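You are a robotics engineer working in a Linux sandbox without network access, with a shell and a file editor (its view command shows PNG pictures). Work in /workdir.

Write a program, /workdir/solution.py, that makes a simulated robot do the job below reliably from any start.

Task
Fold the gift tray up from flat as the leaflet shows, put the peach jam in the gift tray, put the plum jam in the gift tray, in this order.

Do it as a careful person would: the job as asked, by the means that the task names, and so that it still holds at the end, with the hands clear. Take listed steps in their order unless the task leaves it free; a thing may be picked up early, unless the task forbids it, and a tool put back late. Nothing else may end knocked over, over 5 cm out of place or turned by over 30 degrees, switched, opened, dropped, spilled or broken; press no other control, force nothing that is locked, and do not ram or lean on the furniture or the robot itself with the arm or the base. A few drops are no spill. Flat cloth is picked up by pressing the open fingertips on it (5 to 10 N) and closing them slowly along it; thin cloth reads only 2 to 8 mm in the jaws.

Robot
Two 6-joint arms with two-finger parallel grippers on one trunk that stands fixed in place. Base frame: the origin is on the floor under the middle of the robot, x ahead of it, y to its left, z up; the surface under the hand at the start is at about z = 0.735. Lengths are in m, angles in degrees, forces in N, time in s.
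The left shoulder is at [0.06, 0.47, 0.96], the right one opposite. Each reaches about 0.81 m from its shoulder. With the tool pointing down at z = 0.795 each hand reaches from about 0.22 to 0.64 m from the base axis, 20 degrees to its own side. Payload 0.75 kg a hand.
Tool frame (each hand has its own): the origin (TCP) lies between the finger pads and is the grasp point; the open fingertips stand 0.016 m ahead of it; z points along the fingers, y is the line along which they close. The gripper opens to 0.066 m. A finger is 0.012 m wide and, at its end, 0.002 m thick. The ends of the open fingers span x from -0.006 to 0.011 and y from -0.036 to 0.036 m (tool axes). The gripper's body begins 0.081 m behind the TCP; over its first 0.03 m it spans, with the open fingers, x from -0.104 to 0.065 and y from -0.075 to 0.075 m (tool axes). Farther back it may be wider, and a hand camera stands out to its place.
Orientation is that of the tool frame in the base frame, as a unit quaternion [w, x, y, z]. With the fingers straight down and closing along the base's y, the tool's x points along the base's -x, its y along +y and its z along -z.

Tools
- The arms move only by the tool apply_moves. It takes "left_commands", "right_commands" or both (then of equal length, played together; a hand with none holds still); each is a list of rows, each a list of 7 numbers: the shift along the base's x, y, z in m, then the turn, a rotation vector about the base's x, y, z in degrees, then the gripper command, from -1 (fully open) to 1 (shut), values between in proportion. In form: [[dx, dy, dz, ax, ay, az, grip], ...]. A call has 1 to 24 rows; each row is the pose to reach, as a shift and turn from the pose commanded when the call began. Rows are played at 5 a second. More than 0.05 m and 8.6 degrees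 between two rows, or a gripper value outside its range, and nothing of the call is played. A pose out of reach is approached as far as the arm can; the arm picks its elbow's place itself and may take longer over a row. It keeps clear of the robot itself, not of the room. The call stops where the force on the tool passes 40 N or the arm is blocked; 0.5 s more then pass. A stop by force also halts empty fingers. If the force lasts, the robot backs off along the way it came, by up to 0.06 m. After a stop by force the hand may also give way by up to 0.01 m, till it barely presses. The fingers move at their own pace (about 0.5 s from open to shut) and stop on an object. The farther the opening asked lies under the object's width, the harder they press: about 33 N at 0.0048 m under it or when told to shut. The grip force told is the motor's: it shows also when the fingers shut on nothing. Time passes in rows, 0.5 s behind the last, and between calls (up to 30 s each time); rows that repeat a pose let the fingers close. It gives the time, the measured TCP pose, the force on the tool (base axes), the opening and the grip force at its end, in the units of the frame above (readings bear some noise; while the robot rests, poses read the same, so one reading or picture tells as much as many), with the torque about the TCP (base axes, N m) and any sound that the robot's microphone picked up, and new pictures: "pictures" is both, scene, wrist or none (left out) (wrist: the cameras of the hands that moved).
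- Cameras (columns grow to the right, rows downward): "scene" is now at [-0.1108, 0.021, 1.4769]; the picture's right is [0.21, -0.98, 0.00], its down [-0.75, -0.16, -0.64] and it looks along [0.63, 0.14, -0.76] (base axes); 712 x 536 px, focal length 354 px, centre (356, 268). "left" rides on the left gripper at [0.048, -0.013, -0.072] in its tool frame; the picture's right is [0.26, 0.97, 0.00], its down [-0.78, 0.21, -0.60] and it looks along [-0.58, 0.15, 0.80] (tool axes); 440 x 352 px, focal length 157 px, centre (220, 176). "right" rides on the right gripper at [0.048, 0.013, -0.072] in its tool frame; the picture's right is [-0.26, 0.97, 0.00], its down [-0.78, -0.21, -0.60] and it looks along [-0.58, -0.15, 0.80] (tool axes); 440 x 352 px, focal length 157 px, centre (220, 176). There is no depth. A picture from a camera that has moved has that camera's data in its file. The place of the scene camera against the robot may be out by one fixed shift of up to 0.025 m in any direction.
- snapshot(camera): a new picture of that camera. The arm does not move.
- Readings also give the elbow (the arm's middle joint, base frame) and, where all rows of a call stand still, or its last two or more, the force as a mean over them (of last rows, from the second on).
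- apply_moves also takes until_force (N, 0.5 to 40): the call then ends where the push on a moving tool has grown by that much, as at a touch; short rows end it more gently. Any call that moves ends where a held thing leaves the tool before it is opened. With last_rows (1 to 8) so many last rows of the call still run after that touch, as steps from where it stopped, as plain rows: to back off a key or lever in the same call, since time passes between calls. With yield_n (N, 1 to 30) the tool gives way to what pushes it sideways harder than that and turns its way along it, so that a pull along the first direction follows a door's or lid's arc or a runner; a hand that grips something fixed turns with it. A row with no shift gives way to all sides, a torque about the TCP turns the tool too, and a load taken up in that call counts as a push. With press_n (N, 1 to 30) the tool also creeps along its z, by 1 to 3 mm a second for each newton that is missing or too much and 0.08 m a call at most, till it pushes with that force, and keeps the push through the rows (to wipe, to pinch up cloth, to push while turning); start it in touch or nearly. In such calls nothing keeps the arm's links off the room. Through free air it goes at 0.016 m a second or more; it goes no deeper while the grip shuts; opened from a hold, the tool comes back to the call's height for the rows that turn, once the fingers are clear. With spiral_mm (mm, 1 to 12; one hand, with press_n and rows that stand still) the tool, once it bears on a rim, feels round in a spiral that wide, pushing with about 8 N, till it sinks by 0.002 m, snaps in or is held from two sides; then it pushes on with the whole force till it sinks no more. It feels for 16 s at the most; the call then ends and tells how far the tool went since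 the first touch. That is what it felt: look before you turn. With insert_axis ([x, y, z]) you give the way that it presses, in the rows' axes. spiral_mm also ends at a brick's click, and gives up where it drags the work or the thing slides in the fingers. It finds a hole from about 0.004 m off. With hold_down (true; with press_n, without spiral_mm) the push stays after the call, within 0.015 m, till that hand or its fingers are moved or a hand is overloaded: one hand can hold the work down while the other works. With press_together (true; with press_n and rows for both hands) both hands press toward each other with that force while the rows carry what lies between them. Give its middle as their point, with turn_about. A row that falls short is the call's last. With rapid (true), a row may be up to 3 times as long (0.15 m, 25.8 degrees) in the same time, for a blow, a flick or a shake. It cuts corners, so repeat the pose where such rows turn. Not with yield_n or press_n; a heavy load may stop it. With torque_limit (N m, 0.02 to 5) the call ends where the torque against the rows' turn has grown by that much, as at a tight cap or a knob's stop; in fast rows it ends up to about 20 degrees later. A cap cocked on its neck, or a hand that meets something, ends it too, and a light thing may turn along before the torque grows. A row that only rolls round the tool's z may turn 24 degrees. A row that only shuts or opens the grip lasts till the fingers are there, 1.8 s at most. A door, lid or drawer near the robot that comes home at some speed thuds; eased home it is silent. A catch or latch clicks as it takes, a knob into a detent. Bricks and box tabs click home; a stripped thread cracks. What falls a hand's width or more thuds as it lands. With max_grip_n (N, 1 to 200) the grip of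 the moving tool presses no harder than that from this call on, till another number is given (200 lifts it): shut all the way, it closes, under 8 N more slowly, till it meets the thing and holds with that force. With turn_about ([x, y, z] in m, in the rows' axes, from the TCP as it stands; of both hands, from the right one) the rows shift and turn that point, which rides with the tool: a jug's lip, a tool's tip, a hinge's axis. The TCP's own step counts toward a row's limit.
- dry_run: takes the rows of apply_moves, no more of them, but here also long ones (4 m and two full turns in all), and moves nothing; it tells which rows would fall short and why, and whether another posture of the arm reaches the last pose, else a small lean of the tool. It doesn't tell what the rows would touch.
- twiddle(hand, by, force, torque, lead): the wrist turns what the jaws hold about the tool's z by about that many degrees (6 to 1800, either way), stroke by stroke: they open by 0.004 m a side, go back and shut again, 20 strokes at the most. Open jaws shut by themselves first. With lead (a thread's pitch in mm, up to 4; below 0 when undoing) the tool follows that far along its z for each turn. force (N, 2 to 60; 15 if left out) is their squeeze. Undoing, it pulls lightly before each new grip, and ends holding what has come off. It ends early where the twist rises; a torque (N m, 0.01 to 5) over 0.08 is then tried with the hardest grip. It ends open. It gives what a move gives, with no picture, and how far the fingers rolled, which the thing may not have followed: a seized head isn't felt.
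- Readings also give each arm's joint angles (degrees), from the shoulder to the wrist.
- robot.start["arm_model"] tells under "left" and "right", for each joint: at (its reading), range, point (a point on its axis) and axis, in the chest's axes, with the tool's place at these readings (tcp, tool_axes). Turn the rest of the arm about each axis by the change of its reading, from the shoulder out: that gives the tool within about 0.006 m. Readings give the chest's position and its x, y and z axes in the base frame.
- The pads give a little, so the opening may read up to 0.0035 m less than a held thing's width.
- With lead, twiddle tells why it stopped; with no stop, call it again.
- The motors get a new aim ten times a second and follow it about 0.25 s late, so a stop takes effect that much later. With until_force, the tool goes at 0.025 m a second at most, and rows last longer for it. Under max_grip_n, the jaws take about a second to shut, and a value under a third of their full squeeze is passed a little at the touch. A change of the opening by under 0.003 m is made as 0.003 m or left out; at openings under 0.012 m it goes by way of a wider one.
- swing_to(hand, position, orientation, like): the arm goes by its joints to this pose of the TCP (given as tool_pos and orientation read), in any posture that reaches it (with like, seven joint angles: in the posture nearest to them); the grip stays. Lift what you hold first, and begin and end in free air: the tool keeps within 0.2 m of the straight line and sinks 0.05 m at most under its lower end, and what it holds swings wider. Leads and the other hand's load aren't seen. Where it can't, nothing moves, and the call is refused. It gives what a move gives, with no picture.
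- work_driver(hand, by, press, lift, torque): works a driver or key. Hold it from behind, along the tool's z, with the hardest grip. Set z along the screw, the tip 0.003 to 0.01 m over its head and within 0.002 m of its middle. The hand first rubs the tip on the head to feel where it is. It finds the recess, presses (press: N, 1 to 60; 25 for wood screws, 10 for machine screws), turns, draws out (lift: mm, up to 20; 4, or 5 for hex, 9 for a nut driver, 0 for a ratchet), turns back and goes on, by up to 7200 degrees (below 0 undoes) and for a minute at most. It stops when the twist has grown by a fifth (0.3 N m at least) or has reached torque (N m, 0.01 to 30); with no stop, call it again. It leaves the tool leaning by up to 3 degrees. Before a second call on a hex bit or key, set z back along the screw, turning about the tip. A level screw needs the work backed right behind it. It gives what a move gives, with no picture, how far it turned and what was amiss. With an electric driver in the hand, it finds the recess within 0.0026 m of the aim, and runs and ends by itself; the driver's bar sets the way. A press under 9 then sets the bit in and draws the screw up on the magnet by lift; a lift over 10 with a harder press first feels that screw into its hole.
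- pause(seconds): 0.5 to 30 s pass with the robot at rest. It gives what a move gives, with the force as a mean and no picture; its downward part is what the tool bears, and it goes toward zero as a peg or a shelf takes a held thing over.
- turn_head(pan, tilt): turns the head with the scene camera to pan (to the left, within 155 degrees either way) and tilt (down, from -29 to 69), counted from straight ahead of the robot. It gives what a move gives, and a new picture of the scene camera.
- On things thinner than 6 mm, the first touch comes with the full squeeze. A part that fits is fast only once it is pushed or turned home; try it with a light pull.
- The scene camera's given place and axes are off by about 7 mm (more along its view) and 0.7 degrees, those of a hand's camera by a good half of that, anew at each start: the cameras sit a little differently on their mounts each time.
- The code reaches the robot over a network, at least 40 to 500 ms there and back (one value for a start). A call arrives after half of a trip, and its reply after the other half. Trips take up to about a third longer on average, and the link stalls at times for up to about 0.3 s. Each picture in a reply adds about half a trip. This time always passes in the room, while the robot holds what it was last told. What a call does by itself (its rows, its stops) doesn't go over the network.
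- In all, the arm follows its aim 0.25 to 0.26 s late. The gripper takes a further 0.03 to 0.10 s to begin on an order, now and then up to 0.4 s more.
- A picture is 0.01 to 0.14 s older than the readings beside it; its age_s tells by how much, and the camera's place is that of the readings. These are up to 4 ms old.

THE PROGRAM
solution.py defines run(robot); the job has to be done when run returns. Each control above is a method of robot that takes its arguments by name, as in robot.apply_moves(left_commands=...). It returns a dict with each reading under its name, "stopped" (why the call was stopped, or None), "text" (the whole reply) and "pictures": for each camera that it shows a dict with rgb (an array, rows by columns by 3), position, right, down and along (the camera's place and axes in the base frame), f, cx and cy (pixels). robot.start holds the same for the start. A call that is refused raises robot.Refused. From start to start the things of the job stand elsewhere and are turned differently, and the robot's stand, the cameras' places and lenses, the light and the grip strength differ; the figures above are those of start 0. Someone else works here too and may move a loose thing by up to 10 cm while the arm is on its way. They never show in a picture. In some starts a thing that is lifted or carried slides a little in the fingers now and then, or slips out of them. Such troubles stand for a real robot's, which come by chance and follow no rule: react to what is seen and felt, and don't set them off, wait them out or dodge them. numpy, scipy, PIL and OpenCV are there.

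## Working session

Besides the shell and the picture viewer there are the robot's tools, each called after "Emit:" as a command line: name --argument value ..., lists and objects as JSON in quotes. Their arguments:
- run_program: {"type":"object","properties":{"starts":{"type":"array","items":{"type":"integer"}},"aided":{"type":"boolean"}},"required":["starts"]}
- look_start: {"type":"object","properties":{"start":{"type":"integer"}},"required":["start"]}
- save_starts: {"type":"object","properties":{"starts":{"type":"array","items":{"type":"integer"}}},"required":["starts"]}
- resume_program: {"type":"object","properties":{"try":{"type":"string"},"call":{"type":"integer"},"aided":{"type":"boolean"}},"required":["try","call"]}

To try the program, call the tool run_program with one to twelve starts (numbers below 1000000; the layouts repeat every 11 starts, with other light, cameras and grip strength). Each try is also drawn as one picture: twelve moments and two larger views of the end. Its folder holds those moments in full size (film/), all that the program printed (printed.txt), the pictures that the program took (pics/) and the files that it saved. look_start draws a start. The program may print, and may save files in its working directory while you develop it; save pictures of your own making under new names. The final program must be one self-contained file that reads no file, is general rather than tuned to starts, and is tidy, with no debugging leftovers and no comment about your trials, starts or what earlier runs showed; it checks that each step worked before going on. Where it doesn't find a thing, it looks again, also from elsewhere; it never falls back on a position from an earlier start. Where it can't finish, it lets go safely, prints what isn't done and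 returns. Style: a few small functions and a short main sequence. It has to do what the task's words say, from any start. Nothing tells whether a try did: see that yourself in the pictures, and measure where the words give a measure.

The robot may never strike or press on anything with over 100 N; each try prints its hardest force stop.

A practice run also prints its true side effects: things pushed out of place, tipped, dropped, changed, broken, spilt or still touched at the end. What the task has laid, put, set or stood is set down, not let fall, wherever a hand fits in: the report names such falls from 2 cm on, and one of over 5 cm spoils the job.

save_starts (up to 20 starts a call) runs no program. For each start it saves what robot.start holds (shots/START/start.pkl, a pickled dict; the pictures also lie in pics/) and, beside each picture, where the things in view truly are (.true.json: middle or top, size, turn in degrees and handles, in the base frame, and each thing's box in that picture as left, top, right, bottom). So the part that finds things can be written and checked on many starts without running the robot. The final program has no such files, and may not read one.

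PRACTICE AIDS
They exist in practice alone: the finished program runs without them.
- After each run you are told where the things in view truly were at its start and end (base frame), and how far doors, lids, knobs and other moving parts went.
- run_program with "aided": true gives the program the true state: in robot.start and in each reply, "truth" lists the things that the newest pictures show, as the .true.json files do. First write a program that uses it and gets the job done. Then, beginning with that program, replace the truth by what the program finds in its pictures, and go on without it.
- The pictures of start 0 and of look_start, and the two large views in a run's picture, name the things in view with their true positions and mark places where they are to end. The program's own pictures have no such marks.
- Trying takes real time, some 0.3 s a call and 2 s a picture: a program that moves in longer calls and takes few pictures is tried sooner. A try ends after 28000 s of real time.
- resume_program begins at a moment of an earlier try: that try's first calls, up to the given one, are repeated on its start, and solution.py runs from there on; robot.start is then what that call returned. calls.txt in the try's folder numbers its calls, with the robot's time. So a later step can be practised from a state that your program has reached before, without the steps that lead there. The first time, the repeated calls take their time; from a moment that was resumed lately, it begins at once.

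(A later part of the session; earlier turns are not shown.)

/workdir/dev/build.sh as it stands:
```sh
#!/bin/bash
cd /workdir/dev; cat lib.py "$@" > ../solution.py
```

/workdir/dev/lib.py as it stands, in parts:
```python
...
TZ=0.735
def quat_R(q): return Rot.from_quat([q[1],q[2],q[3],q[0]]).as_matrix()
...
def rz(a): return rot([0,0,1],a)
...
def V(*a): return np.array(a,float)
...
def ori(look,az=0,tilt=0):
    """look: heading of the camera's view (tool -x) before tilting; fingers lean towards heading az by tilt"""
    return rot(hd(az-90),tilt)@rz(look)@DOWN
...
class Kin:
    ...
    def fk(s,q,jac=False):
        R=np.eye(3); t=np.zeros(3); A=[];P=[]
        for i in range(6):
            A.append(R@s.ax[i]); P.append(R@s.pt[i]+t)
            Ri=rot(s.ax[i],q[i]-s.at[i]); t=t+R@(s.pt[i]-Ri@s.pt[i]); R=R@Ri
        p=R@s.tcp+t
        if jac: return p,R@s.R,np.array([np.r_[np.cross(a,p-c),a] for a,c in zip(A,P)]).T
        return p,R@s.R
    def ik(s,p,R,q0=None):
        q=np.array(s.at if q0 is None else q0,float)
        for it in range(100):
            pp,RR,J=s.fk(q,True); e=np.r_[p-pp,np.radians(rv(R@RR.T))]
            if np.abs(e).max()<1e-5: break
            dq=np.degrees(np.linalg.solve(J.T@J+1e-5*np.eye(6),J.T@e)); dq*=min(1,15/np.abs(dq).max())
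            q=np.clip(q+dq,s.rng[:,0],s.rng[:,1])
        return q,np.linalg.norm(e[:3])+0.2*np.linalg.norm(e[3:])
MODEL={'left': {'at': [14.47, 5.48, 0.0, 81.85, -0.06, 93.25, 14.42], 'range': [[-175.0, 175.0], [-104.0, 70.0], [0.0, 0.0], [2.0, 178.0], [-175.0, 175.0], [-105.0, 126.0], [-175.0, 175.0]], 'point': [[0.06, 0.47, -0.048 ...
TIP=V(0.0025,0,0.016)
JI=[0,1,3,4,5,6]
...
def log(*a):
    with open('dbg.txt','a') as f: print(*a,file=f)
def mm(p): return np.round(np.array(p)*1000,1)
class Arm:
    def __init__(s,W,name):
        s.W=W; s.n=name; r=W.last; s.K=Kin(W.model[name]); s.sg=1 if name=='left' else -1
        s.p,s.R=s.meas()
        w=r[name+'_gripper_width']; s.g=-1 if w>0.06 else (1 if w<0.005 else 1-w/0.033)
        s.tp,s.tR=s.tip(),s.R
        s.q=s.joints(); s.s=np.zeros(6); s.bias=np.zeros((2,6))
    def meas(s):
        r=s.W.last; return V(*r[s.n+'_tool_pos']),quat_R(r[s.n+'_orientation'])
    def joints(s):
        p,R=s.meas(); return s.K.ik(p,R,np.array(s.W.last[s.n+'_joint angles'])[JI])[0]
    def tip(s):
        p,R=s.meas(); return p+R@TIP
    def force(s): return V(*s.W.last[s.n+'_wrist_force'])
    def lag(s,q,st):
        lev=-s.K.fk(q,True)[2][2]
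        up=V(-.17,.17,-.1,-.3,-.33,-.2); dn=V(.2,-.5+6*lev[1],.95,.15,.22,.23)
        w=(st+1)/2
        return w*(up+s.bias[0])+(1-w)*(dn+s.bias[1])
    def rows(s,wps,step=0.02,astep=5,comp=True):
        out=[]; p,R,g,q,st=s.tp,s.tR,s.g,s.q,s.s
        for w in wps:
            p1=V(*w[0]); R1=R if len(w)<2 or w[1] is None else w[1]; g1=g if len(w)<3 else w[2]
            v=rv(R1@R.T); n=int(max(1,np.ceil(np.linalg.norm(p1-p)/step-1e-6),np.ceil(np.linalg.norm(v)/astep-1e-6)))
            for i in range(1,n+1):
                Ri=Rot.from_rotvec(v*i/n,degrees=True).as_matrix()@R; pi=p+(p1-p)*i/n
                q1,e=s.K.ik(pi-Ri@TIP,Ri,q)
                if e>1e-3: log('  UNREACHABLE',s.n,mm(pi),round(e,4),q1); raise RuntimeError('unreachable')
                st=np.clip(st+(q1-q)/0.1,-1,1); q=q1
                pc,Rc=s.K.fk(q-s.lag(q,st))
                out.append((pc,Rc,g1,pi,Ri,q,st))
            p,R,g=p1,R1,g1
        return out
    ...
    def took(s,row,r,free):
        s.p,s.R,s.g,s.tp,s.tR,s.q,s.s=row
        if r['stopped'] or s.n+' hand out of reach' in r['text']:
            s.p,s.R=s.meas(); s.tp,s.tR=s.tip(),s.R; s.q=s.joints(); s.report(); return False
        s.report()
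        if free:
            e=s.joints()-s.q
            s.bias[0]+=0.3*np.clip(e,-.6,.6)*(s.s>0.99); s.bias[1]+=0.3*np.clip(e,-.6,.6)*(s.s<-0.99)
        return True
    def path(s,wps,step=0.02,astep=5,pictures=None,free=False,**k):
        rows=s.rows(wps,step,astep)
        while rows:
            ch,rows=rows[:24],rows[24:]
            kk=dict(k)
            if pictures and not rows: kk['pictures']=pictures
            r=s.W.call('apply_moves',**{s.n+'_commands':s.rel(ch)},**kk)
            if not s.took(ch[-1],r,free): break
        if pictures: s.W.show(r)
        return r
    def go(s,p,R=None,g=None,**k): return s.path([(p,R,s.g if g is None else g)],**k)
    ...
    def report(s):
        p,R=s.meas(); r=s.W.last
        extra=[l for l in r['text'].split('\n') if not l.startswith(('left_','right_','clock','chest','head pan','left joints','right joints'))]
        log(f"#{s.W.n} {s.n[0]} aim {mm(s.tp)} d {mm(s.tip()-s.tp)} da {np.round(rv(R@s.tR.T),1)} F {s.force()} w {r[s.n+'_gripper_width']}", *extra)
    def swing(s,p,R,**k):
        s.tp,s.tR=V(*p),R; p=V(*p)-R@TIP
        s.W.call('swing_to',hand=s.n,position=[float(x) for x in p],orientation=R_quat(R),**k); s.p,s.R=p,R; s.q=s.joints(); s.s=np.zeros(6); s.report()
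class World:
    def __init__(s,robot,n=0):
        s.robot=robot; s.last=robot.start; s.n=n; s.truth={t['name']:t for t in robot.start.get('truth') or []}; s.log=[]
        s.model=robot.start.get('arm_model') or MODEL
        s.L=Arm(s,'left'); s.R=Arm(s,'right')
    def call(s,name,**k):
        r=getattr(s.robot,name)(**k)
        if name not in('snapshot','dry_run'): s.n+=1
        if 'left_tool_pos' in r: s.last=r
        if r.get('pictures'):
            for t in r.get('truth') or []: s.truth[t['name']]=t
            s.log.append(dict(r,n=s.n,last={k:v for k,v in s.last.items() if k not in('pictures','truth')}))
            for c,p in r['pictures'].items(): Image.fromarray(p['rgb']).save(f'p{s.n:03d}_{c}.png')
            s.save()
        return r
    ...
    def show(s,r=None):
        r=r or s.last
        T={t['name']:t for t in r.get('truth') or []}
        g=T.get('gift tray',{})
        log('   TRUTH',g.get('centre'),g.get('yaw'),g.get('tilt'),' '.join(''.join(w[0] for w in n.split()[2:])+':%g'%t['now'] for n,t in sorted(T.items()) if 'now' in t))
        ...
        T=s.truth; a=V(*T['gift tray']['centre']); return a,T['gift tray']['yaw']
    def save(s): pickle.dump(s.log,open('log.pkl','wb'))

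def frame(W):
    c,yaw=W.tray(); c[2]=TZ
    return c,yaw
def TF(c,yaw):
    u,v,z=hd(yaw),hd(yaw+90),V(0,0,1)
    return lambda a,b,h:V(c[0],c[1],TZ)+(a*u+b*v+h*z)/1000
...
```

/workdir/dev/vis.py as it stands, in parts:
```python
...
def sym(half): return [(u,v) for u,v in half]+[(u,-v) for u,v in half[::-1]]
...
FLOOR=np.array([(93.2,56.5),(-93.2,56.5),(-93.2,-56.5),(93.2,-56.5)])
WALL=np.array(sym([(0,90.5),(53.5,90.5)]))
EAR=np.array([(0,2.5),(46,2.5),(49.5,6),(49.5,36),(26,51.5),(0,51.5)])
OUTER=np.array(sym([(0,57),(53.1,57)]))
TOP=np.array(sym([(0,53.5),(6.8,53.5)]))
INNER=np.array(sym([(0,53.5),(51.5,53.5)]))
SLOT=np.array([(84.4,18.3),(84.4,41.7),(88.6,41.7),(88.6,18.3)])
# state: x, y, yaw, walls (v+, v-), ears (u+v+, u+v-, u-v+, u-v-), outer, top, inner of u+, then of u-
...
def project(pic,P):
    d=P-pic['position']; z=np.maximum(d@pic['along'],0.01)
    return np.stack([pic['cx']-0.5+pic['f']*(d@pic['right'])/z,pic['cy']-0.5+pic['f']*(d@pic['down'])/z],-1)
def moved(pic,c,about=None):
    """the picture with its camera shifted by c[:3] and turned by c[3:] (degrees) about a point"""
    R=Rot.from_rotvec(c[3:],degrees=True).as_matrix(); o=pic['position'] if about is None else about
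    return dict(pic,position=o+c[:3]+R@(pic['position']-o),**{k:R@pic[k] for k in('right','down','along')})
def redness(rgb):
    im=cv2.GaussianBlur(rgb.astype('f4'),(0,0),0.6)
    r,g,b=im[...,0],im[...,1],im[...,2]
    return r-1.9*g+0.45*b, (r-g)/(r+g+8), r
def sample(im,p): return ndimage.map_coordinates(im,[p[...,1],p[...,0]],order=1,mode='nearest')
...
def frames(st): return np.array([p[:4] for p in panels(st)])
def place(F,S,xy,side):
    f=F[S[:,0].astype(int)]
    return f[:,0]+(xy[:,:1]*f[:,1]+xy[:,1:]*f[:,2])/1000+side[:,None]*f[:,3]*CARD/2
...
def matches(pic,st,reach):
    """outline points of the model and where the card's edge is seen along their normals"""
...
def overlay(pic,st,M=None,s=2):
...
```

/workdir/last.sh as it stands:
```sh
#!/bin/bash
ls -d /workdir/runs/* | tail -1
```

View /tmp/v/a.png

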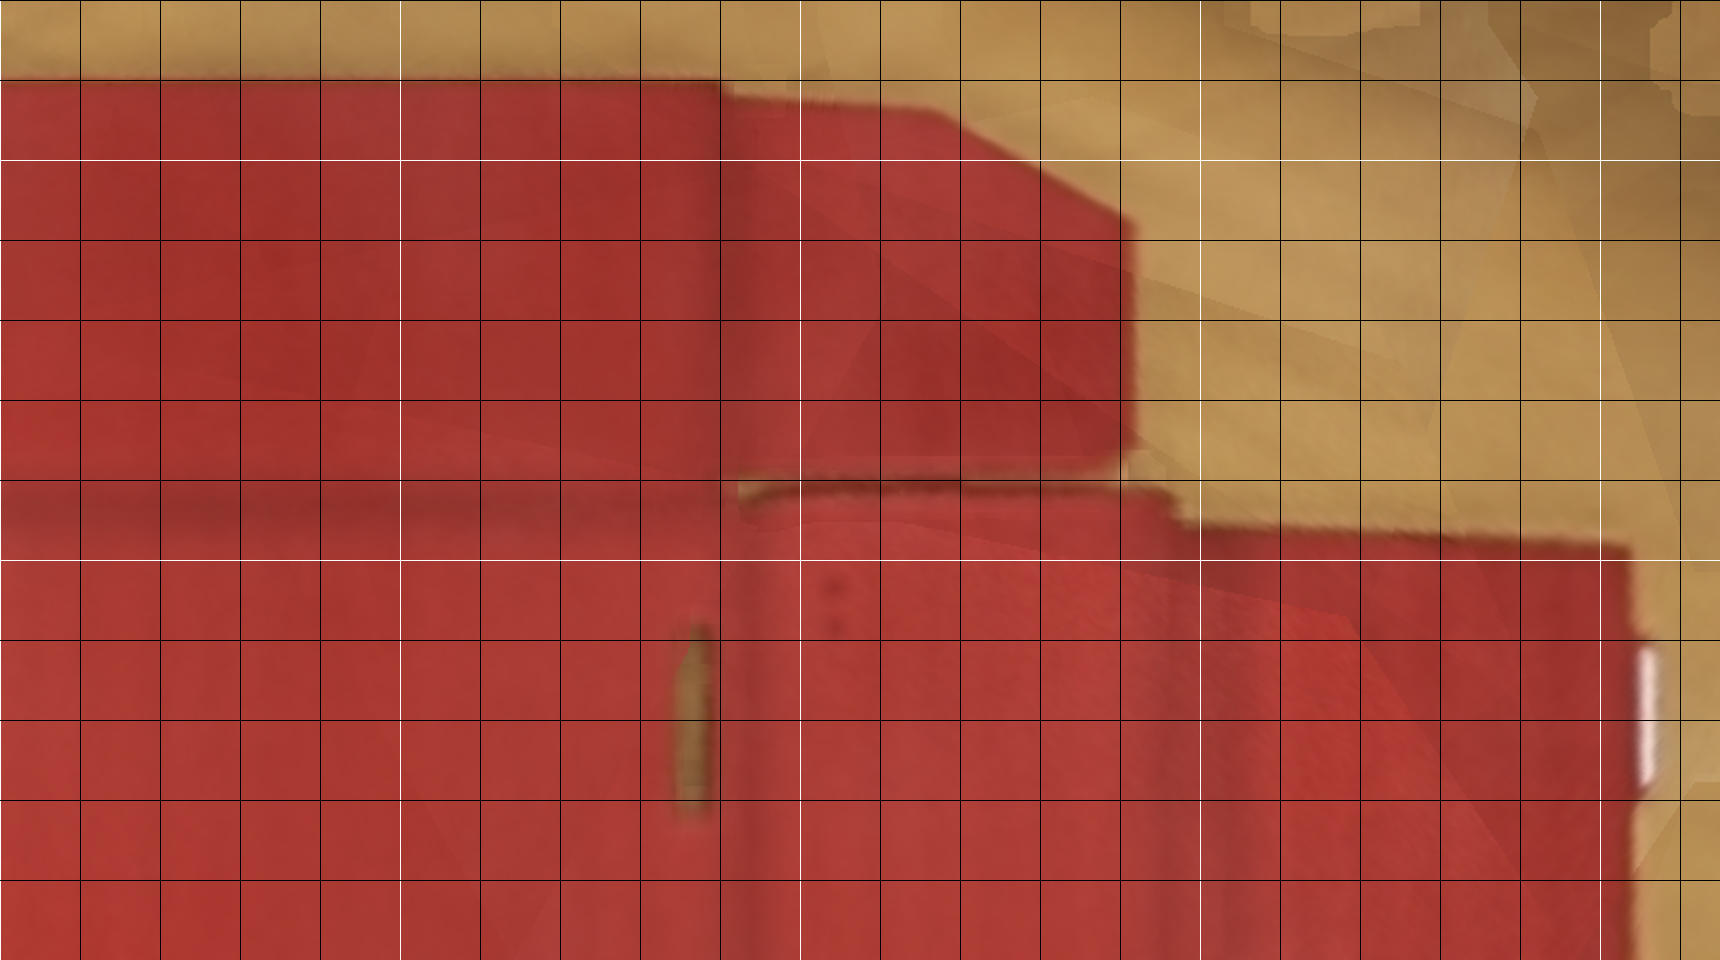

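```bash
cd /workdir/dev; python3 - <<'E'
s=open('vis.py').read()
s=s.replace("WALL=np.array(sym([(0,90.5),(53.5,90.5)]))","WALL=np.array(sym([(0,90),(53.5,90)]))")
s=s.replace("EAR=np.array([(0,2.5),(46,2.5),(49.5,6),(49.5,36),(26,51.5),(0,51.5)])","EAR=np.array([(0,3),(47,4),(52,7),(52,36),(27,50),(0,51.5)])")
s=s.replace("OUTER=np.array(sym([(0,57),(53.1,57)]))","OUTER=np.array(sym([(0,58.5),(53.2,58.5)]))")
s=s.replace("TOP=np.array(sym([(0,53.5),(6.8,53.5)]))","TOP=np.array(sym([(0,54.3),(6.7,54.3)]))")
s=s.replace("INNER=np.array(sym([(0,53.5),(51.5,53.5)]))","INNER=np.array(sym([(0,54.2),(51,51.6)]))")
s=s.replace("SLOT=np.array([(84.4,18.3),(84.4,41.7),(88.6,41.7),(88.6,18.3)])","SLOT=np.array([(84.3,18),(84.3,42),(88.9,42),(88.9,18)])")
open('vis.py','w').write(s)
s=open('lib.py').read()
s=s.replace("TIP=V(0.0025,0,0.016)","TIP=V(0,0,0.016)")
open('lib.py','w').write(s)
E
python3 t1.py | cut -c1-150 | awk '{print $(NF-3),$(NF-2),$(NF-1)}' | tr '\n' ';'
cat > t2.py <<'E'
from lib import *
import cv2
rows=[]
for c in('left','right'):
    ims=[]
    for i in range(0,8):
        im=np.array(Image.open(f'../shots/{i}/pics/000_{c}.png'))[110:200,140:300]
        ims.append(cv2.resize(np.clip(255*(im/255.)**0.6,0,255).astype('u1'),None,fx=2.5,fy=2.5,interpolation=cv2.INTER_CUBIC))
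    rows+= [np.hstack(ims[:4]),np.hstack(ims[4:])]
Image.fromarray(np.vstack(rows)).save('/tmp/v/a.png')
d=pickle.load(open('../shots/0/start.pkl','rb'))
for c in('left','right'):
    A=[]
    for i in range(20):
        d=pickle.load(open(f'../shots/{i}/start.pkl','rb'))
        p=d['pictures'][c]; R=quat_R(d[c+'_orientation']); A.append([R.T@(p['position']-d[c+'_tool_pos']),R.T@p['right'],R.T@p['down'],R.T@p['along']])
    print(np.mean(A,0),np.std(A,0).max())
E
python3 t2.py
```

```text
247 300 0.21;235 314 0.23;185 249 0.23;210 286 0.25;143 173 0.18;199 242 0.26;185 211 0.26;160 192 0.17;189 239 0.27;159 160 0.14;119 162 0.14;92 162 0.13;78 162 0.15;269 310 0.23;163 222 0.3;149 168 0.11;167 218 0.3;[[ 0.0484 -0.0129 -0.0716]
 [ 0.256   0.9667  0.0002]
 [-0.7757  0.2055 -0.5967]
 [-0.5769  0.1526  0.8024]] 0.001405702040365449
[[ 0.0483  0.0129 -0.0724]
 [-0.2561  0.9666  0.0004]
 [-0.7757 -0.2052 -0.5968]
 [-0.5768 -0.1532  0.8024]] 0.001516498030895423
```

View /tmp/v/a.png

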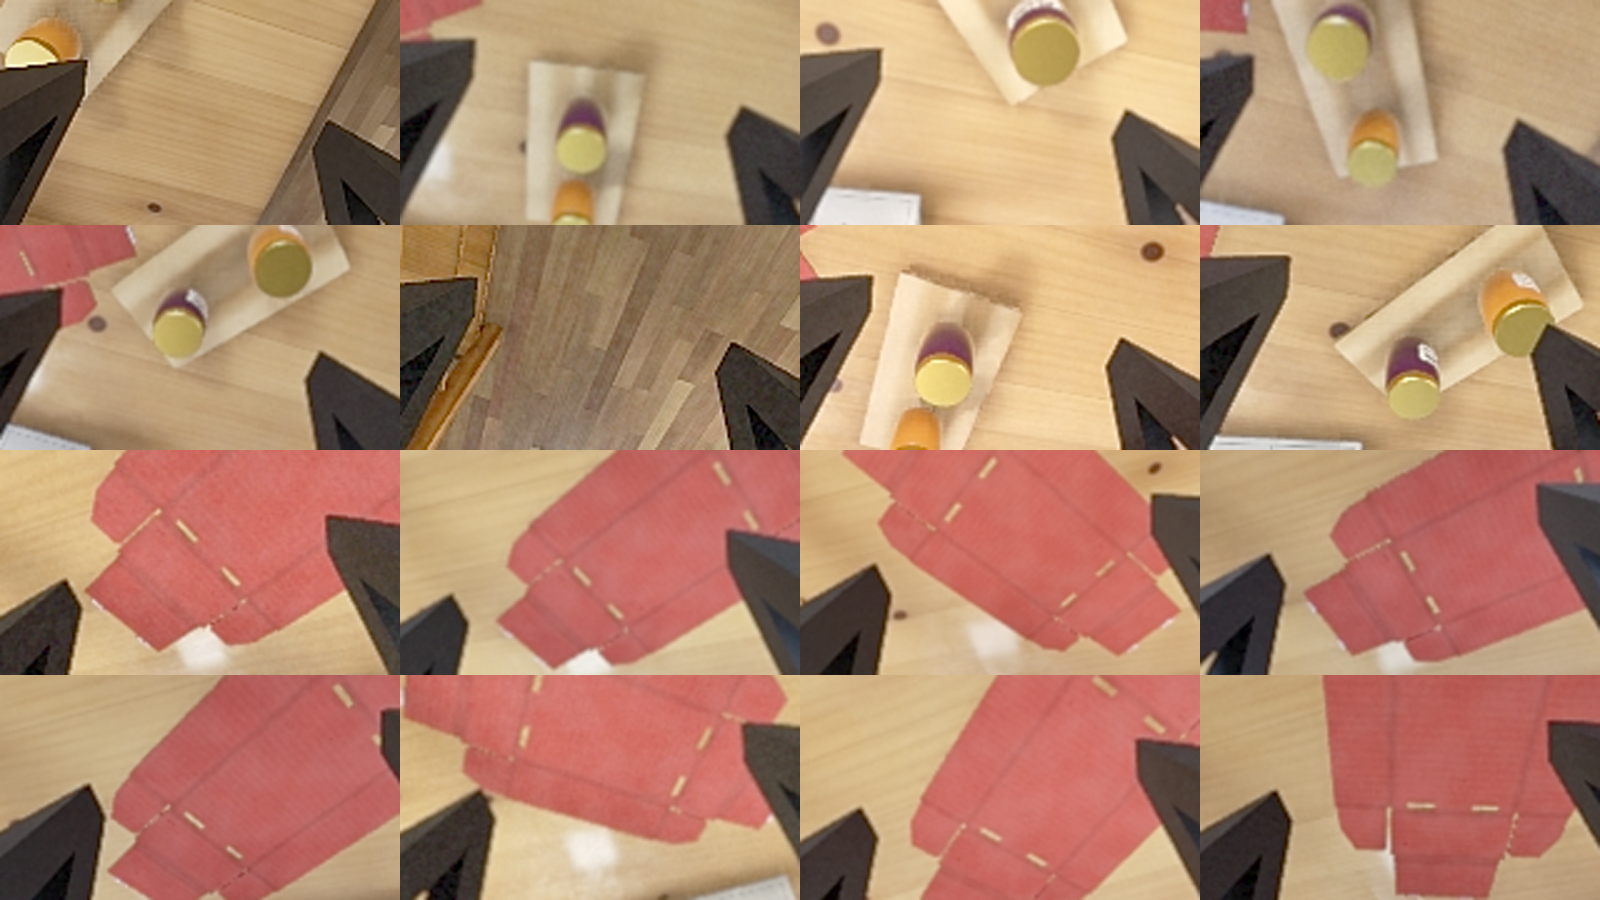

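```bash
cd /workdir/dev; cat >> vis.py <<'E'
FINGER=np.array([(0.011,0.0385,0.001),(0.006,0.033,0.016),(-0.006,0.033,0.016),(-0.011,0.033,0.001)])
def nominal_cam(pic,side):
    s=1 if side=='left' else -1
    return dict(pic,position=V(0.0483,-s*0.0129,-0.072),right=V(s*0.256,0.9667,0),down=V(-0.7757,s*0.2053,-0.5968),along=V(-0.5768,s*0.153,0.8024))
def finger_lines(cam,fing=None):
    fing=FINGER if fing is None else fing
    P,N=[],[]
    for s in(1,-1):
        c=project(cam,fing*[1,s,1]); mid=c.mean(0)
        for a,b in zip(c,c[1:]):
            n=V(b[1]-a[1],a[0]-b[0]); n*=np.sign(n@(a-mid))/np.linalg.norm(n)
            for t in np.linspace(0.2,0.8,7): P.append(a+t*(b-a)); N.append(n)
    return np.array(P),np.array(N)
def find_mount(pic,side,full=False):
    from scipy.optimize import least_squares
    cam0=nominal_cam(pic,side); val=cv2.GaussianBlur(pic['rgb'].max(2).astype('f4'),(0,0),0.7); soft=np.minimum(cv2.GaussianBlur(val,(0,0),1.0),110)
    best=(-1e9,None); g=np.arange(-16,16.1,1.5); shifts=np.stack(np.meshgrid(g,g),-1).reshape(-1,2)/1000
    P0=np.concatenate([FINGER*[1,s,1] for s in(1,-1)]); depth=((P0-cam0['position'])@cam0['along']).mean()
    for d in np.arange(-0.018,0.0181,0.003):
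        cam=moved(cam0,np.r_[d*cam0['along'],0,0,0]); p,n=finger_lines(cam)
        q=p[None]-(shifts*cam['f']/(depth-d))[:,None]
        sc=(sample(soft,q+2.5*n)-2*sample(soft,q-2.5*n)).mean(1); k=sc.argmax()
        if sc[k]>best[0]: best=(sc[k],np.r_[d*cam0['along']+shifts[k,0]*cam0['right']+shifts[k,1]*cam0['down'],0,0,0])
    c=best[1]
    for reach in(4,3,2):
        p,n=finger_lines(moved(cam0,c)); r=np.arange(-reach-1,reach+1.01,0.5)
        g=np.maximum(np.gradient(sample(val,p[:,None]+r[:,None]*n[:,None]),axis=1),0)
        g=np.where(g>0.5*g.max(1,keepdims=True),g,0)**2; q=p+n*((g*r).sum(1)/(g.sum(1)+1e-9))[:,None]
        s=least_squares(lambda c:np.r_[((finger_lines(moved(cam0,c))[0]-q)*n).sum(1),c[:3]/0.005,c[3:]/0.4],c,loss='soft_l1',f_scale=0.7,x_scale=[.001]*3+[.5]*3); c=s.x
    fitness=float((np.abs(s.fun[:-6])<0.8).mean())
    return (c,fitness,q,n) if full else (c,fitness)
E
cat > t3.py <<'E'
exec(open('lib.py').read()); exec(open('vis.py').read())
from scipy.optimize import least_squares
pics=[(c,pickle.load(open(f'../shots/{i}/start.pkl','rb'))['pictures'][c]) for i in range(20) for c in('left','right')]
for it in range(3):
    D=[(c,p,*find_mount(p,c,True)) for c,p in pics]
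    print([round(d[3],2) for d in D])
    D=[d for d in D if d[3]>0.5]
    def fing(x): return np.array([(x[0],x[1],0.001),(x[2],0.033,0.016),(x[3],0.033,0.016),(x[4],0.033,0.001)])
    def res(x):
        out=[]
        for k,(c,p,m,ft,q,n) in enumerate(D):
            cc=np.r_[x[5+3*k:8+3*k],m[3:]]; out+=[((finger_lines(moved(nominal_cam(p,c),cc),fing(x))[0]-q)*n).sum(1),cc[:3]/0.005]
        return np.r_[np.concatenate(out),(x[2]+x[3])/0.0001,(x[0]+x[4])/0.0002]
    x=least_squares(res,np.r_[FINGER[0,:2],FINGER[1:,0],np.ravel([d[2][:3] for d in D])],loss='soft_l1',f_scale=0.5,x_scale=0.001,max_nfev=8).x
    FINGER=fing(x); print(mm(FINGER).tolist()); M=x[5:].reshape(-1,3); print('mean',mm(M.mean(0)),'sd',mm(M.std(0)))
print(mm(M[:2]))
E
time python3 t3.py
```

```text
[0.43, 0.36, 0.31, 0.45, 0.43, 0.45, 0.45, 0.43, 0.31, 0.4, 0.57, 0.29, 0.33, 0.55, 0.45, 0.43, 0.5, 0.43, 0.36, 0.4, 0.45, 0.26, 0.57, 0.33, 0.31, 0.36, 0.26, 0.45, 0.48, 0.52, 0.52, 0.31, 0.5, 0.48, 0.29, 0.4, 0.26, 0.33, 0.52, 0.26]
[[9.0, 38.4, 1.0], [5.4, 33.0, 16.0], [-5.4, 33.0, 16.0], [-8.6, 33.0, 1.0]]
mean [-2.1 -0.3  2.6] sd [1.2 2.1 5.7]
[1.0, 0.98, 0.88, 0.95, 0.95, 0.95, 0.88, 0.93, 0.95, 0.93, 1.0, 0.86, 0.98, 0.95, 0.98, 0.98, 0.95, 0.95, 0.95, 0.98, 0.95, 0.95, 0.95, 0.98, 0.93, 0.88, 0.95, 0.95, 0.98, 0.98, 0.93, 1.0, 0.98, 0.93, 0.98, 0.95, 0.95, 0.95, 0.95, 0.95]
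[[8.0, 40.3, 1.0], [5.0, 33.0, 16.0], [-5.0, 33.0, 16.0], [-7.7, 33.0, 1.0]]
mean [-3.7 -0.1 -0.8] sd [3.  2.8 4.3]
[0.71, 1.0, 1.0, 1.0, 1.0, 1.0, 0.93, 1.0, 1.0, 1.0, 1.0, 0.95, 1.0, 1.0, 1.0, 1.0, 1.0, 1.0, 0.93, 1.0, 1.0, 0.98, 1.0, 1.0, 1.0, 1.0, 1.0, 1.0, 1.0, 1.0, 0.95, 1.0, 1.0, 0.95, 1.0, 1.0, 1.0, 1.0, 1.0, 1.0]
[[7.9, 40.3, 1.0], [5.0, 33.0, 16.0], [-5.0, 33.0, 16.0], [-7.8, 33.0, 1.0]]
mean [-3.7 -0.1 -1. ] sd [3.1 2.8 4.6]
[[  2.4  -1.4 -12.7]
 [ -1.2   1.    0.7]]
real	0m19.014s
user	0m20.284s
sys	0m0.108s
```

```bash
cd /workdir/dev; python3 - <<'E'
s=open('vis.py').read()
s=s.replace("FINGER=np.array([(0.011,0.0385,0.001),(0.006,0.033,0.016),(-0.006,0.033,0.016),(-0.011,0.033,0.001)])","FINGER=np.array([(0.0109,0.0403,0.001),(0.008,0.033,0.016),(-0.002,0.033,0.016),(-0.0048,0.033,0.001)])")
s+='''
class Belief:
    """tray state (15), joint offsets of the left and right arm (6 each), scene camera correction (6)"""
    SL={'left':slice(15,21),'right':slice(21,27),'scene':slice(27,33)}
    def __init__(s):
        s.x=np.zeros(33); s.P=np.diag(np.r_[.1,.1,30,np.full(12,.2),[.5,.6,.6,2.5,2.5,3.5]*2,[.012]*3,[.7]*3]**2); s.mount={}
    def loosen(s,idx,sd,mean=None):
        idx=np.r_[idx]; s.P[idx,idx]+=np.broadcast_to(sd,len(idx))**2.
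        if mean is not None: s.x[idx]=mean
    def camera(s,v,x):
        c=x[s.SL[v['name']]]
        if v['name']=='scene': return moved(v,c)
        c=v['J']@c; return moved(v,np.r_[np.radians(c[:3]),c[3:]],v['tcp'])
    def update(s,views,reaches=(14,10,6,4,3,2.5),start=None,keep=True):
        x0=s.x.copy(); x=x0.copy() if start is None else start.copy(); I0=np.linalg.inv(s.P)
        eps=np.r_[1e-4,1e-4,[.05]*13,[.02]*12,[1e-4]*3,[.02]*3]
        free=np.unique(np.r_[(slice(0,15),*(s.SL[v['name']] for v in views))])
        for v in views:
            if 'red' not in v: v['red']=redness(v['rgb'])
        for reach in reaches:
            rs=[max(2.5,reach*(0.4 if v['name']=='scene' else 1)) for v in views]
            M=[matches(s.camera(v,x),x[:15],q) for v,q in zip(views,rs)]
            sc=np.concatenate([np.full(len(m[0]),q) for m,q in zip(M,rs)])
            def res(x):
                F=frames(x[:15])
                return np.concatenate([((project(s.camera(v,x),place(F,S,S[:,1:3],side))-q)*n).sum(1) for v,(S,side,q,n,_) in zip(views,M)])
            r=res(x); J=np.zeros((len(r),33))
            for k in free: J[:,k]=(res(x+eps*(np.arange(33)==k))-r)/eps[k]
            dx=np.zeros(33)
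            for f in (1.5,2.5,4,4):
                w=1/(1+((r+J@dx)*f/sc)**2)/np.maximum(sc/2,1.5)**2
                A=(J.T*w)@J+I0; dx=-np.linalg.solve(A,(J.T*w)@r+I0@(x-x0))
            x=x+dx; r=res(x)
        out=dict(x=x,P=np.linalg.inv(A),good=int((np.abs(r)<1).sum()),of=sum(m[4] for m in M),M=M)
        if keep: s.x,s.P=out['x'],out['P']
        return out
def view(W,r,name):
    v=dict(r['pictures'][name],name=name)
    if name=='scene': return v
    A=W.L if name=='left' else W.R; p,R=A.meas()
    if name not in W.B.mount:
        W.B.mount[name],ft=find_mount(v,name); log('   mount',name,mm(W.B.mount[name][:3]),W.B.mount[name][3:],ft)
    m=W.B.mount[name]; v=moved(v,np.r_[R@m[:3],R@m[3:]])
    v['tcp']=p; v['J']=A.K.fk(A.read_joints(),True)[2]
    return v
def look(W,*names,r=None,**k):
    views=[view(W,r if r and n in r['pictures'] else W.call('snapshot',camera=n),n) for n in names]
    B=W.B; old={A.n:A.dq() .copy() for A in(W.L,W.R)}
    for n in names:
        if n!='scene': B.loosen(B.SL[n],V(.1,.1,.1,.4,.4,.4))
    f=B.update(views,**k)
    for v,M in zip(views,f['M']): Image.fromarray(overlay(B.camera(v,B.x),B.x[:15],M)).save(f"o{W.n:03d}_{v['name']}.png")
    for A in(W.L,W.R): A.rebase(old[A.n])
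    sd=np.sqrt(np.diag(B.P))
    log('   LOOK',names,f['good'],f['of'],mm(B.x[:2]),round(B.x[2],1),' '.join('%s:%.0f~%.0f'%(n,a,b) for n,a,b in zip('w+ w- e++ e+- e-+ e-- o+ t+ i+ o- t- i-'.split(),B.x[3:15],sd[3:15]) if abs(a)>2 or b>2),*[np.round(B.x[B.SL[n]],1) for n in names if n!='scene'])
    W.show(W.log[-1])
    for n in names:
        if n!='scene': log('      tip in tray',n,local(W,(W.L if n=='left' else W.R).tip()))
    return f
def local(W,p):
    x=W.B.x; return mm(rz(x[2]).T@(p-V(x[0],x[1],TZ)))
def T(W,a,b,h): x=W.B.x; return TF(x[:2],x[2])(a,b,h)
'''
open('vis.py','w').write(s)
s=open('lib.py').read()
s=s.replace("TIP=V(0,0,0.016)","TIP=V(0.003,0,0.016)")
s=s.replace('''    def joints(s):
        p,R=s.meas(); return s.K.ik(p,R,np.array(s.W.last[s.n+'_joint angles'])[JI])[0]
    def tip(s):
        p,R=s.meas(); return p+R@TIP
''','''    def dq(s): return s.W.B.x[s.W.B.SL[s.n]]
    def read_joints(s):
        p,R=s.meas(); return s.K.ik(p,R,np.array(s.W.last[s.n+'_joint angles'])[JI])[0]
    def joints(s): return s.read_joints()+s.dq()
    def pose(s): return s.K.fk(s.joints())
    def tip(s):
        p,R=s.pose(); return p+R@TIP
    def rebase(s,old):
        s.q=s.q+s.dq()-old; p,s.tR=s.K.fk(s.q); s.tp=p+s.tR@TIP
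''')
s=s.replace("pc,Rc=s.K.fk(q-s.lag(q,st))","pc,Rc=s.K.fk(q-s.dq()-s.lag(q,st))")
s=s.replace("s.p,s.R=s.meas(); s.tp,s.tR=s.tip(),s.R; s.q","s.p,s.R=s.meas(); s.tp,s.tR=s.tip(),s.pose()[1]; s.q")
s=s.replace("s.tp,s.tR=s.tip(),s.R\n","s.tp,s.tR=s.tip(),s.pose()[1]\n")
s=s.replace("p,R=s.meas(); r=s.W.last\n        extra","p,R=s.pose(); r=s.W.last\n        extra")
s=s.replace("s.p,s.R=p,R; s.q=s.joints(); s.s=np.zeros(6); s.report()","s.p,s.R=p,R; s.q=s.joints(); s.tp,s.tR=s.tip(),s.pose()[1]; s.s=np.zeros(6); s.report()")
s=s.replace("s.L=Arm(s,'left'); s.R=Arm(s,'right')","s.B=Belief(); s.L=Arm(s,'left'); s.R=Arm(s,'right')")
s=s.replace("if name not in('snapshot','dry_run'): s.n+=1","s.n+=1")
s=s.replace("    def save(s): pickle","""    def dump(s):
        pickle.dump((s.n,s.model,s.B.__dict__,[{k:v for k,v in A.__dict__.items() if k not in('W','K')} for A in(s.L,s.R)]),open(f'state{s.n:03d}.pkl','wb'))
    def load(s,f):
        s.n,s.model,b,a=pickle.load(open(f,'rb')); s.B.__dict__.update(b)
        for A,d in zip((s.L,s.R),a): A.__dict__.update(d); A.K=Kin(s.model[A.n])
    def save(s): pickle""")
s=s.replace("        if pictures: s.W.show(r)\n","")
open('lib.py','w').write(s)
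E
sed -i 's/cat lib.py/cat lib.py vis.py/' build.sh
cat > e5.py <<'E'
def run(robot):
    W=World(robot); L,R=W.L,W.R; B=W.B
    c,yaw=frame(W); B.x[:3]=c[0],c[1],yaw; B.P[:3,:3]=np.diag(V(.001,.001,.3)**2)
    L.swing([0.36,0.10,0.9],ori(-30)); look(W,'left')
    L.go([0.33,0.3,0.95],free=True)
    R.swing([0.38,-0.08,0.85],ori(yaw+90)); look(W,'right','scene')
    R.go(T(W,25,0,30),ori(yaw+90),free=True); look(W,'right')
    R.go(T(W,25,0,20),ori(yaw+90),free=True)
    R.go(T(W,25,0,-10)); B.loosen(slice(0,3),V(.005,.005,2)); look(W,'right')
    T2=TF([0.39,-0.05],0)
    R.go(T2(25,0,-10),ori(90),step=0.01,astep=4)
    B.loosen(slice(0,3),V(.01,.01,8),(0.39,-0.05,0)); look(W,'right','scene')
    R.go(T2(25,0,60)); B.loosen(slice(0,3),V(.003,.003,2)); look(W,'right')
    R.go(T(W,0,-135,60),ori(0),g=1,free=True)
    oL=ori(-50,-60,30)
    L.go(T(W,0,20,100),oL,g=1,free=True)
    L.go(T(W,0,20,25),free=True); look(W,'left')
    L.go(T(W,0,20,-15)); B.loosen(slice(0,3),V(.005,.005,2)); look(W,'left','right')
    W.dump()
E
./build.sh e5.py
```

```text
(no output)
```

Emit:
run_program --starts '[0]' --aided true

```text
start 0: the program ran to its end; ended at 34 s after 23 calls; force stops 0; side effects: gift tray is still touched; picture: runs/007_start0/film.png
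truly, at the start (base frame, m): gift tray middle [0.42, -0.012, 0.736], turned -66.0 degrees; peach jam middle [0.559, 0.241, 0.782], turned 71.0 degrees; gift tray inside top [0.423, -0.01, 0.738], turned -66.0 degrees; plum jam middle [0.461, 0.292, 0.782], turned 51.0 degrees; gift tray front wall middle [0.344, -0.047, 0.736], turned to -0.0 degrees (shut 90.0, open 0.0); gift tray right front ear middle [0.393, -0.15, 0.736], turned to -0.0 degrees (shut 90.0, open 0.0); gift tray left front ear middle [0.298, 0.058, 0.736], turned to -0.0 degrees (shut 90.0, open 0.0); gift tray right outer wall middle [0.469, -0.121, 0.736], turned to 0.0 degrees (shut 90.0, open 0.0); gift tray left outer wall middle [0.37, 0.097, 0.736], turned to 0.0 degrees (shut 90.0, open 0.0); gift tray right wall top middle [0.482, -0.148, 0.736], turned to -0.0 degrees (shut 90.0, open 0.0); gift tray back wall middle [0.495, 0.022, 0.736], turned to -0.0 degrees (shut 90.0, open 0.0); gift tray left wall top middle [0.358, 0.124, 0.736], turned to -0.0 degrees (shut 90.0, open 0.0); gift tray right inner wall middle [0.494, -0.175, 0.736], turned to -0.0 degrees (shut 90.0, open 0.0); gift tray right back ear middle [0.542, -0.083, 0.736], turned to -0.0 degrees (shut 90.0, open 0.0); gift tray left back ear middle [0.447, 0.126, 0.736], turned to 0.0 degrees (shut 90.0, open 0.0); gift tray left inner wall middle [0.345, 0.151, 0.736], turned to -0.0 degrees (shut 90.0, open 0.0)
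truly, at the end (base frame, m): gift tray middle [0.427, -0.034, 0.736], turned -62.0 degrees; peach jam middle [0.559, 0.241, 0.782], turned 71.0 degrees; gift tray inside top [0.431, -0.032, 0.738], turned -62.0 degrees; plum jam middle [0.461, 0.292, 0.782], turned 51.0 degrees; gift tray front wall middle [0.354, -0.073, 0.737], turned to 0.2 degrees (shut 90.0, open 0.0); gift tray right front ear middle [0.409, -0.174, 0.737], turned to 0.0 degrees (shut 90.0, open 0.0); gift tray left outer wall middle [0.371, 0.072, 0.737], turned to 0.1 degrees (shut 90.0, open 0.0); gift tray left front ear middle [0.301, 0.029, 0.737], turned to 0.2 degrees (shut 90.0, open 0.0); gift tray back wall middle [0.501, 0.005, 0.737], turned to 0.2 degrees (shut 90.0, open 0.0); gift tray right outer wall middle [0.483, -0.14, 0.737], turned to 0.1 degrees (shut 90.0, open 0.0); gift tray left wall top middle [0.357, 0.098, 0.737], turned to -0.0 degrees (shut 90.0, open 0.0); gift tray right inner wall middle [0.511, -0.193, 0.737], turned to 0.0 degrees (shut 90.0, open 0.0); gift tray left inner wall middle [0.343, 0.124, 0.737], turned to -0.0 degrees (shut 90.0, open 0.0); gift tray right back ear middle [0.553, -0.097, 0.737], turned to 0.0 degrees (shut 90.0, open 0.0); small jam board middle [0.51, 0.267, 0.741], turned 63.0 degrees; leaflet middle [0.799, -0.139, 0.868], turned -81.0 degrees
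truly, parts that move: gift tray front wall turns from 90 (shut) to 0 (open) degrees: -0 at the start, -0 to 0.2 on the way, 0.2 at the end; gift tray right front ear turns from 90 (shut) to 0 (open) degrees: -0 at the start, -0 to -0 on the way, 0 at the end; gift tray left front ear turns from 90 (shut) to 0 (open) degrees: -0 at the start, -0 to 0.2 on the way, 0.2 at the end; gift tray right outer wall turns from 90 (shut) to 0 (open) degrees: 0 at the start, 0 to 0.1 on the way, 0.1 at the end; gift tray left outer wall turns from 90 (shut) to 0 (open) degrees: 0 at the start, 0 to 0.1 on the way, 0.1 at the end; gift tray right wall top turns from 90 (shut) to 0 (open) degrees: -0 at the start, -0 to -0 on the way, 0 at the end; gift tray back wall turns from 90 (shut) to 0 (open) degrees: -0 at the start, -0 to 0.2 on the way, 0.2 at the end; gift tray left wall top turns from 90 (shut) to 0 (open) degrees: -0 at the start, -0 to -0 on the way, -0 at the end
```

```bash
cd $(/workdir/last.sh); pwd; cut -c1-220 dbg.txt; tail -1 calls.txt; ls
```

```text
/workdir/runs/007_start0
#1 l aim [358.2 106.1 894.8] d [0. 0. 0.] da [0. 0. 0.] F [-8.8 10.6 -0.3] w 0.066
   mount left [ 3.2 -2.2 -7.1] [ 0.2151  0.0145 -0.3143] 1.0
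   LOOK ('left',) 227 299 [420.3 -12.3] -66.0  [ 0.1 -0.7  0.   1.7 -0.5  0.9]
   TRUTH [0.42, -0.012, 0.736] -66.0 0 bw:-0 fw:-0 lbe:0 lfe:-0 liw:-0 low:0 lwt:-0 rfe:-0 riw:-0 row:0 rwt:-0
      tip in tray left [-129.1  -14.9  165.4]
#3 l aim [330. 300. 950.] d [ 0.7 -0.2 -2.7] da [ 0.1  0.2 -0.1] F [ 9.  -6.2 -0.7] w 0.066
#4 r aim [378.7 -79.  849. ] d [0. 0. 0.] da [0. 0. 0.] F [1.2 2.7 4.7] w 0.066
   mount right [1.7 1.  0.7] [-0.1655  0.0254  0.1951] 1.0
   LOOK ('right', 'scene') 452 568 [420.1 -12.3] -65.9  [-0.5 -0.1 -0.1  0.1  1.6  2.7]
   TRUTH [0.42, -0.012, 0.736] -66.0 0 bw:-0 fw:-0 lbe:0 lfe:-0 liw:-0 low:0 lwt:-0 rbe:-0 rfe:-0 riw:-0 row:0 rwt:-0
      tip in tray right [ 49.8 -68.1 115.3]
#7 r aim [430.3 -35.1 765. ] d [-0.4 -2.  -1.9] da [-0.4  0.3 -0.2] F [-15.1 -16.7   0.5] w 0.066
   LOOK ('right',) 92 171 [420.  -12.4] -65.9  [-0.5 -0.1 -0.1  0.2  1.6  2.5]
   TRUTH [0.42, -0.012, 0.736] -66.0 0 bw:-0 fw:-0 lbe:0 lfe:-0 liw:-0 low:0 lwt:-0 rbe:-0 rfe:-0 riw:-0 row:0 rwt:-0
      tip in tray right [26.2 -0.9 28.4]
#9 r aim [430.2 -35.2 755. ] d [ 0.1 -1.5 -0.8] da [-0.1  0.2  0. ] F [3.  4.8 3.2] w 0.066
#10 r aim [430.2 -35.2 725. ] d [ 3.2  1.2 13.5] da [ 0.4 -0.7 -0.5] F [-14.4 -16.9  15.9] w 0.066
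   LOOK ('right',) 71 136 [422.8  -9.6] -66.1  [-0.5 -0.1 -0.1  0.3  1.8  2.4]
   TRUTH [0.424, -0.008, 0.736] -66.0 0 bw:0.2 fw:0.2 lbe:0 lfe:0.1 liw:-0 low:0.1 lwt:-0 rbe:0 rfe:0 riw:-0 row:0.1 rwt:-0
      tip in tray right [26.9 -1.3  3.2]
#12 r aim [415. -50. 725.] d [ 3.   8.4 13.8] da [ 1.5 -1.1 -0.1] F [ 6.2  7.6 -2.5] w 0.066
   LOOK ('right', 'scene') 11 415 [383.5 -42.5] -1.2  [-0.5 -0.1 -0.1  0.2  1.8  2.4]
   TRUTH [0.422, -0.021, 0.736] -62.0 0 bw:0.2 fw:0.2 lbe:0 lfe:0.2 liw:-0 low:0.1 lwt:-0 rbe:0 rfe:0 riw:-0 row:0 rwt:-0
      tip in tray right [35.   1.6  3.8]
#15 r aim [415. -50. 795.] d [-1.2  0.5 -1.7] da [-0.2 -0.1  0.5] F [-1.2 -1.2 -5.8] w 0.066
   LOOK ('right',) 3 202 [383.2 -43. ] -1.0  [-0.5 -0.1 -0.1  0.2  1.7  2.5]
   TRUTH [0.42, -0.023, 0.736] -62.0 0 bw:0.2 fw:0.2 lbe:0 lfe:0.2 liw:-0 low:0.1 lwt:-0 rbe:0 rfe:0 riw:-0 row:0 rwt:-0
      tip in tray right [31.  -5.6 58.5]
#17 r aim [ 380.9 -177.9  795. ] d [ 0.1  0.2 -2.8] da [-0.3  0.3 -0.1] F [ 9.8  9.4 -3.8] w 0.0
#18 l aim [383.5 -23.  835. ] d [-1.4  0.8  0.1] da [0.2 0.3 0.2] F [-6.9 10.6  2.3] w 0.0
#19 l aim [383.5 -23.  760. ] d [-1.5  1.5 -2.1] da [0.5 0.  0.1] F [-0.7  0.7  4.8] w 0.0
   LOOK ('left',) 6 183 [381.5 -43.3] -0.7  [ 0.  -0.7  0.   1.8 -0.5  0.8]
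   TRUTH [0.42, -0.023, 0.736] -62.0 0 bw:0.2 fw:0.2 lbe:0 lfe:0.2 liw:-0 low:0.1 lwt:-0 rbe:0 rfe:0 riw:-0 row:0 rwt:-0
      tip in tray left [ 1.4 22.3 23.3]
#21 l aim [381.7 -23.3 720. ] d [ 7.1 -9.4 22.7] da [-2.3 -1.2  0.1] F [-9.2 13.6 21.5] w 0.0
   LOOK ('left', 'right') 12 303 [381.6 -40.7] -1.8  [ 0.  -0.7  0.   1.8 -0.5  0.8] [-0.5 -0.1 -0.1  0.2  1.3  2.4]
   TRUTH [0.427, -0.034, 0.736] -62.0 0 bw:0.2 fw:0.2 lbe:0 lfe:0.2 liw:-0 low:0.1 lwt:-0 rbe:0 rfe:0 riw:0 row:0.1 rwt:0
      tip in tray left [7.  8.2 7.6]
      tip in tray right [   4.2 -136.9   58.1]
23 33.6 s snapshot
calls.txt
dbg.txt
film
film.png
log.pkl
o002_left.png
o006_right.png
o006_scene.png
o008_right.png
o011_right.png
o014_right.png
o014_scene.png
o016_right.png
o020_left.png
o023_left.png
o023_right.png
p002_left.png
p005_right.png
p006_scene.png
p008_right.png
p011_right.png
p013_right.png
p014_scene.png
p016_right.png
p020_left.png
p022_left.png
p023_right.png
pics
printed.txt
solution.py
state023.pkl
```

```bash
cd /workdir/dev; cat > fr3.py <<'E'
exec(open('lib.py').read())
am,data=pickle.load(open('../runs/004_start1/data.pkl','rb'))
for n in('right','left'):
    K=Kin(am[n]); E=[];Tq=[];F=[]
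    for nn,p,R,r,r2 in data:
        if nn!=n: continue
        q=np.array(r[n+'_joint angles'])[JI]; qc,e=K.ik(p,R,q); J=K.fk(q,True)[2]
        E.append(q-qc); Tq.append(J.T@np.r_[r[n+'_wrist_force'],r[n+'_wrist_torque']]); F.append([np.sin(np.radians(q[1]+11.2)),np.sin(np.radians(q[1]+q[2])),*(-J[2])])
    E,Tq,F=map(np.array,(E,Tq,F))
    for j in range(6):
        X=np.c_[Tq[:,j],np.ones(len(E)),F[:,2+j]]
        c=np.linalg.lstsq(X,E[:,j],rcond=None)[0]
        print(n,j,'deg/Nm, const, lever',c,'res %.2f'%(E[:,j]-X@c).std(),'tau range',Tq[:,j].min().round(2),Tq[:,j].max().round(2))
E
python3 fr3.py
```

```text
right 0 deg/Nm, const, lever [0.1299 0.0374 0.    ] res 0.23 tau range -1.65 1.6
right 1 deg/Nm, const, lever [ 0.095   1.1714 -0.1412] res 1.14 tau range -2.18 2.87
right 2 deg/Nm, const, lever [ 0.1788 -0.102   1.503 ] res 0.38 tau range -3.92 4.45
right 3 deg/Nm, const, lever [-0.3902 -0.0638  2.0163] res 0.44 tau range -0.63 0.4
right 4 deg/Nm, const, lever [-0.1115 -0.0047 -0.7073] res 0.36 tau range -3.45 3.35
right 5 deg/Nm, const, lever [   -0.6807     0.0459 -9666.1852] res 0.43 tau range -0.1 0.11
left 0 deg/Nm, const, lever [0.1073 0.0017 0.    ] res 0.23 tau range -0.98 1.24
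left 1 deg/Nm, const, lever [ 0.3128  1.5626 -0.9048] res 1.02 tau range -1.82 3.44
left 2 deg/Nm, const, lever [ 0.1695  0.601  -0.4655] res 0.31 tau range -3.91 4.35
left 3 deg/Nm, const, lever [-0.6445 -0.0796 -1.3101] res 0.31 tau range -0.5 0.26
left 4 deg/Nm, const, lever [-0.0705 -0.1897  2.5691] res 0.31 tau range -2.91 2.81
left 5 deg/Nm, const, lever [   -1.6432    -0.0523 -2526.1482] res 0.48 tau range -0.12 0.08
```

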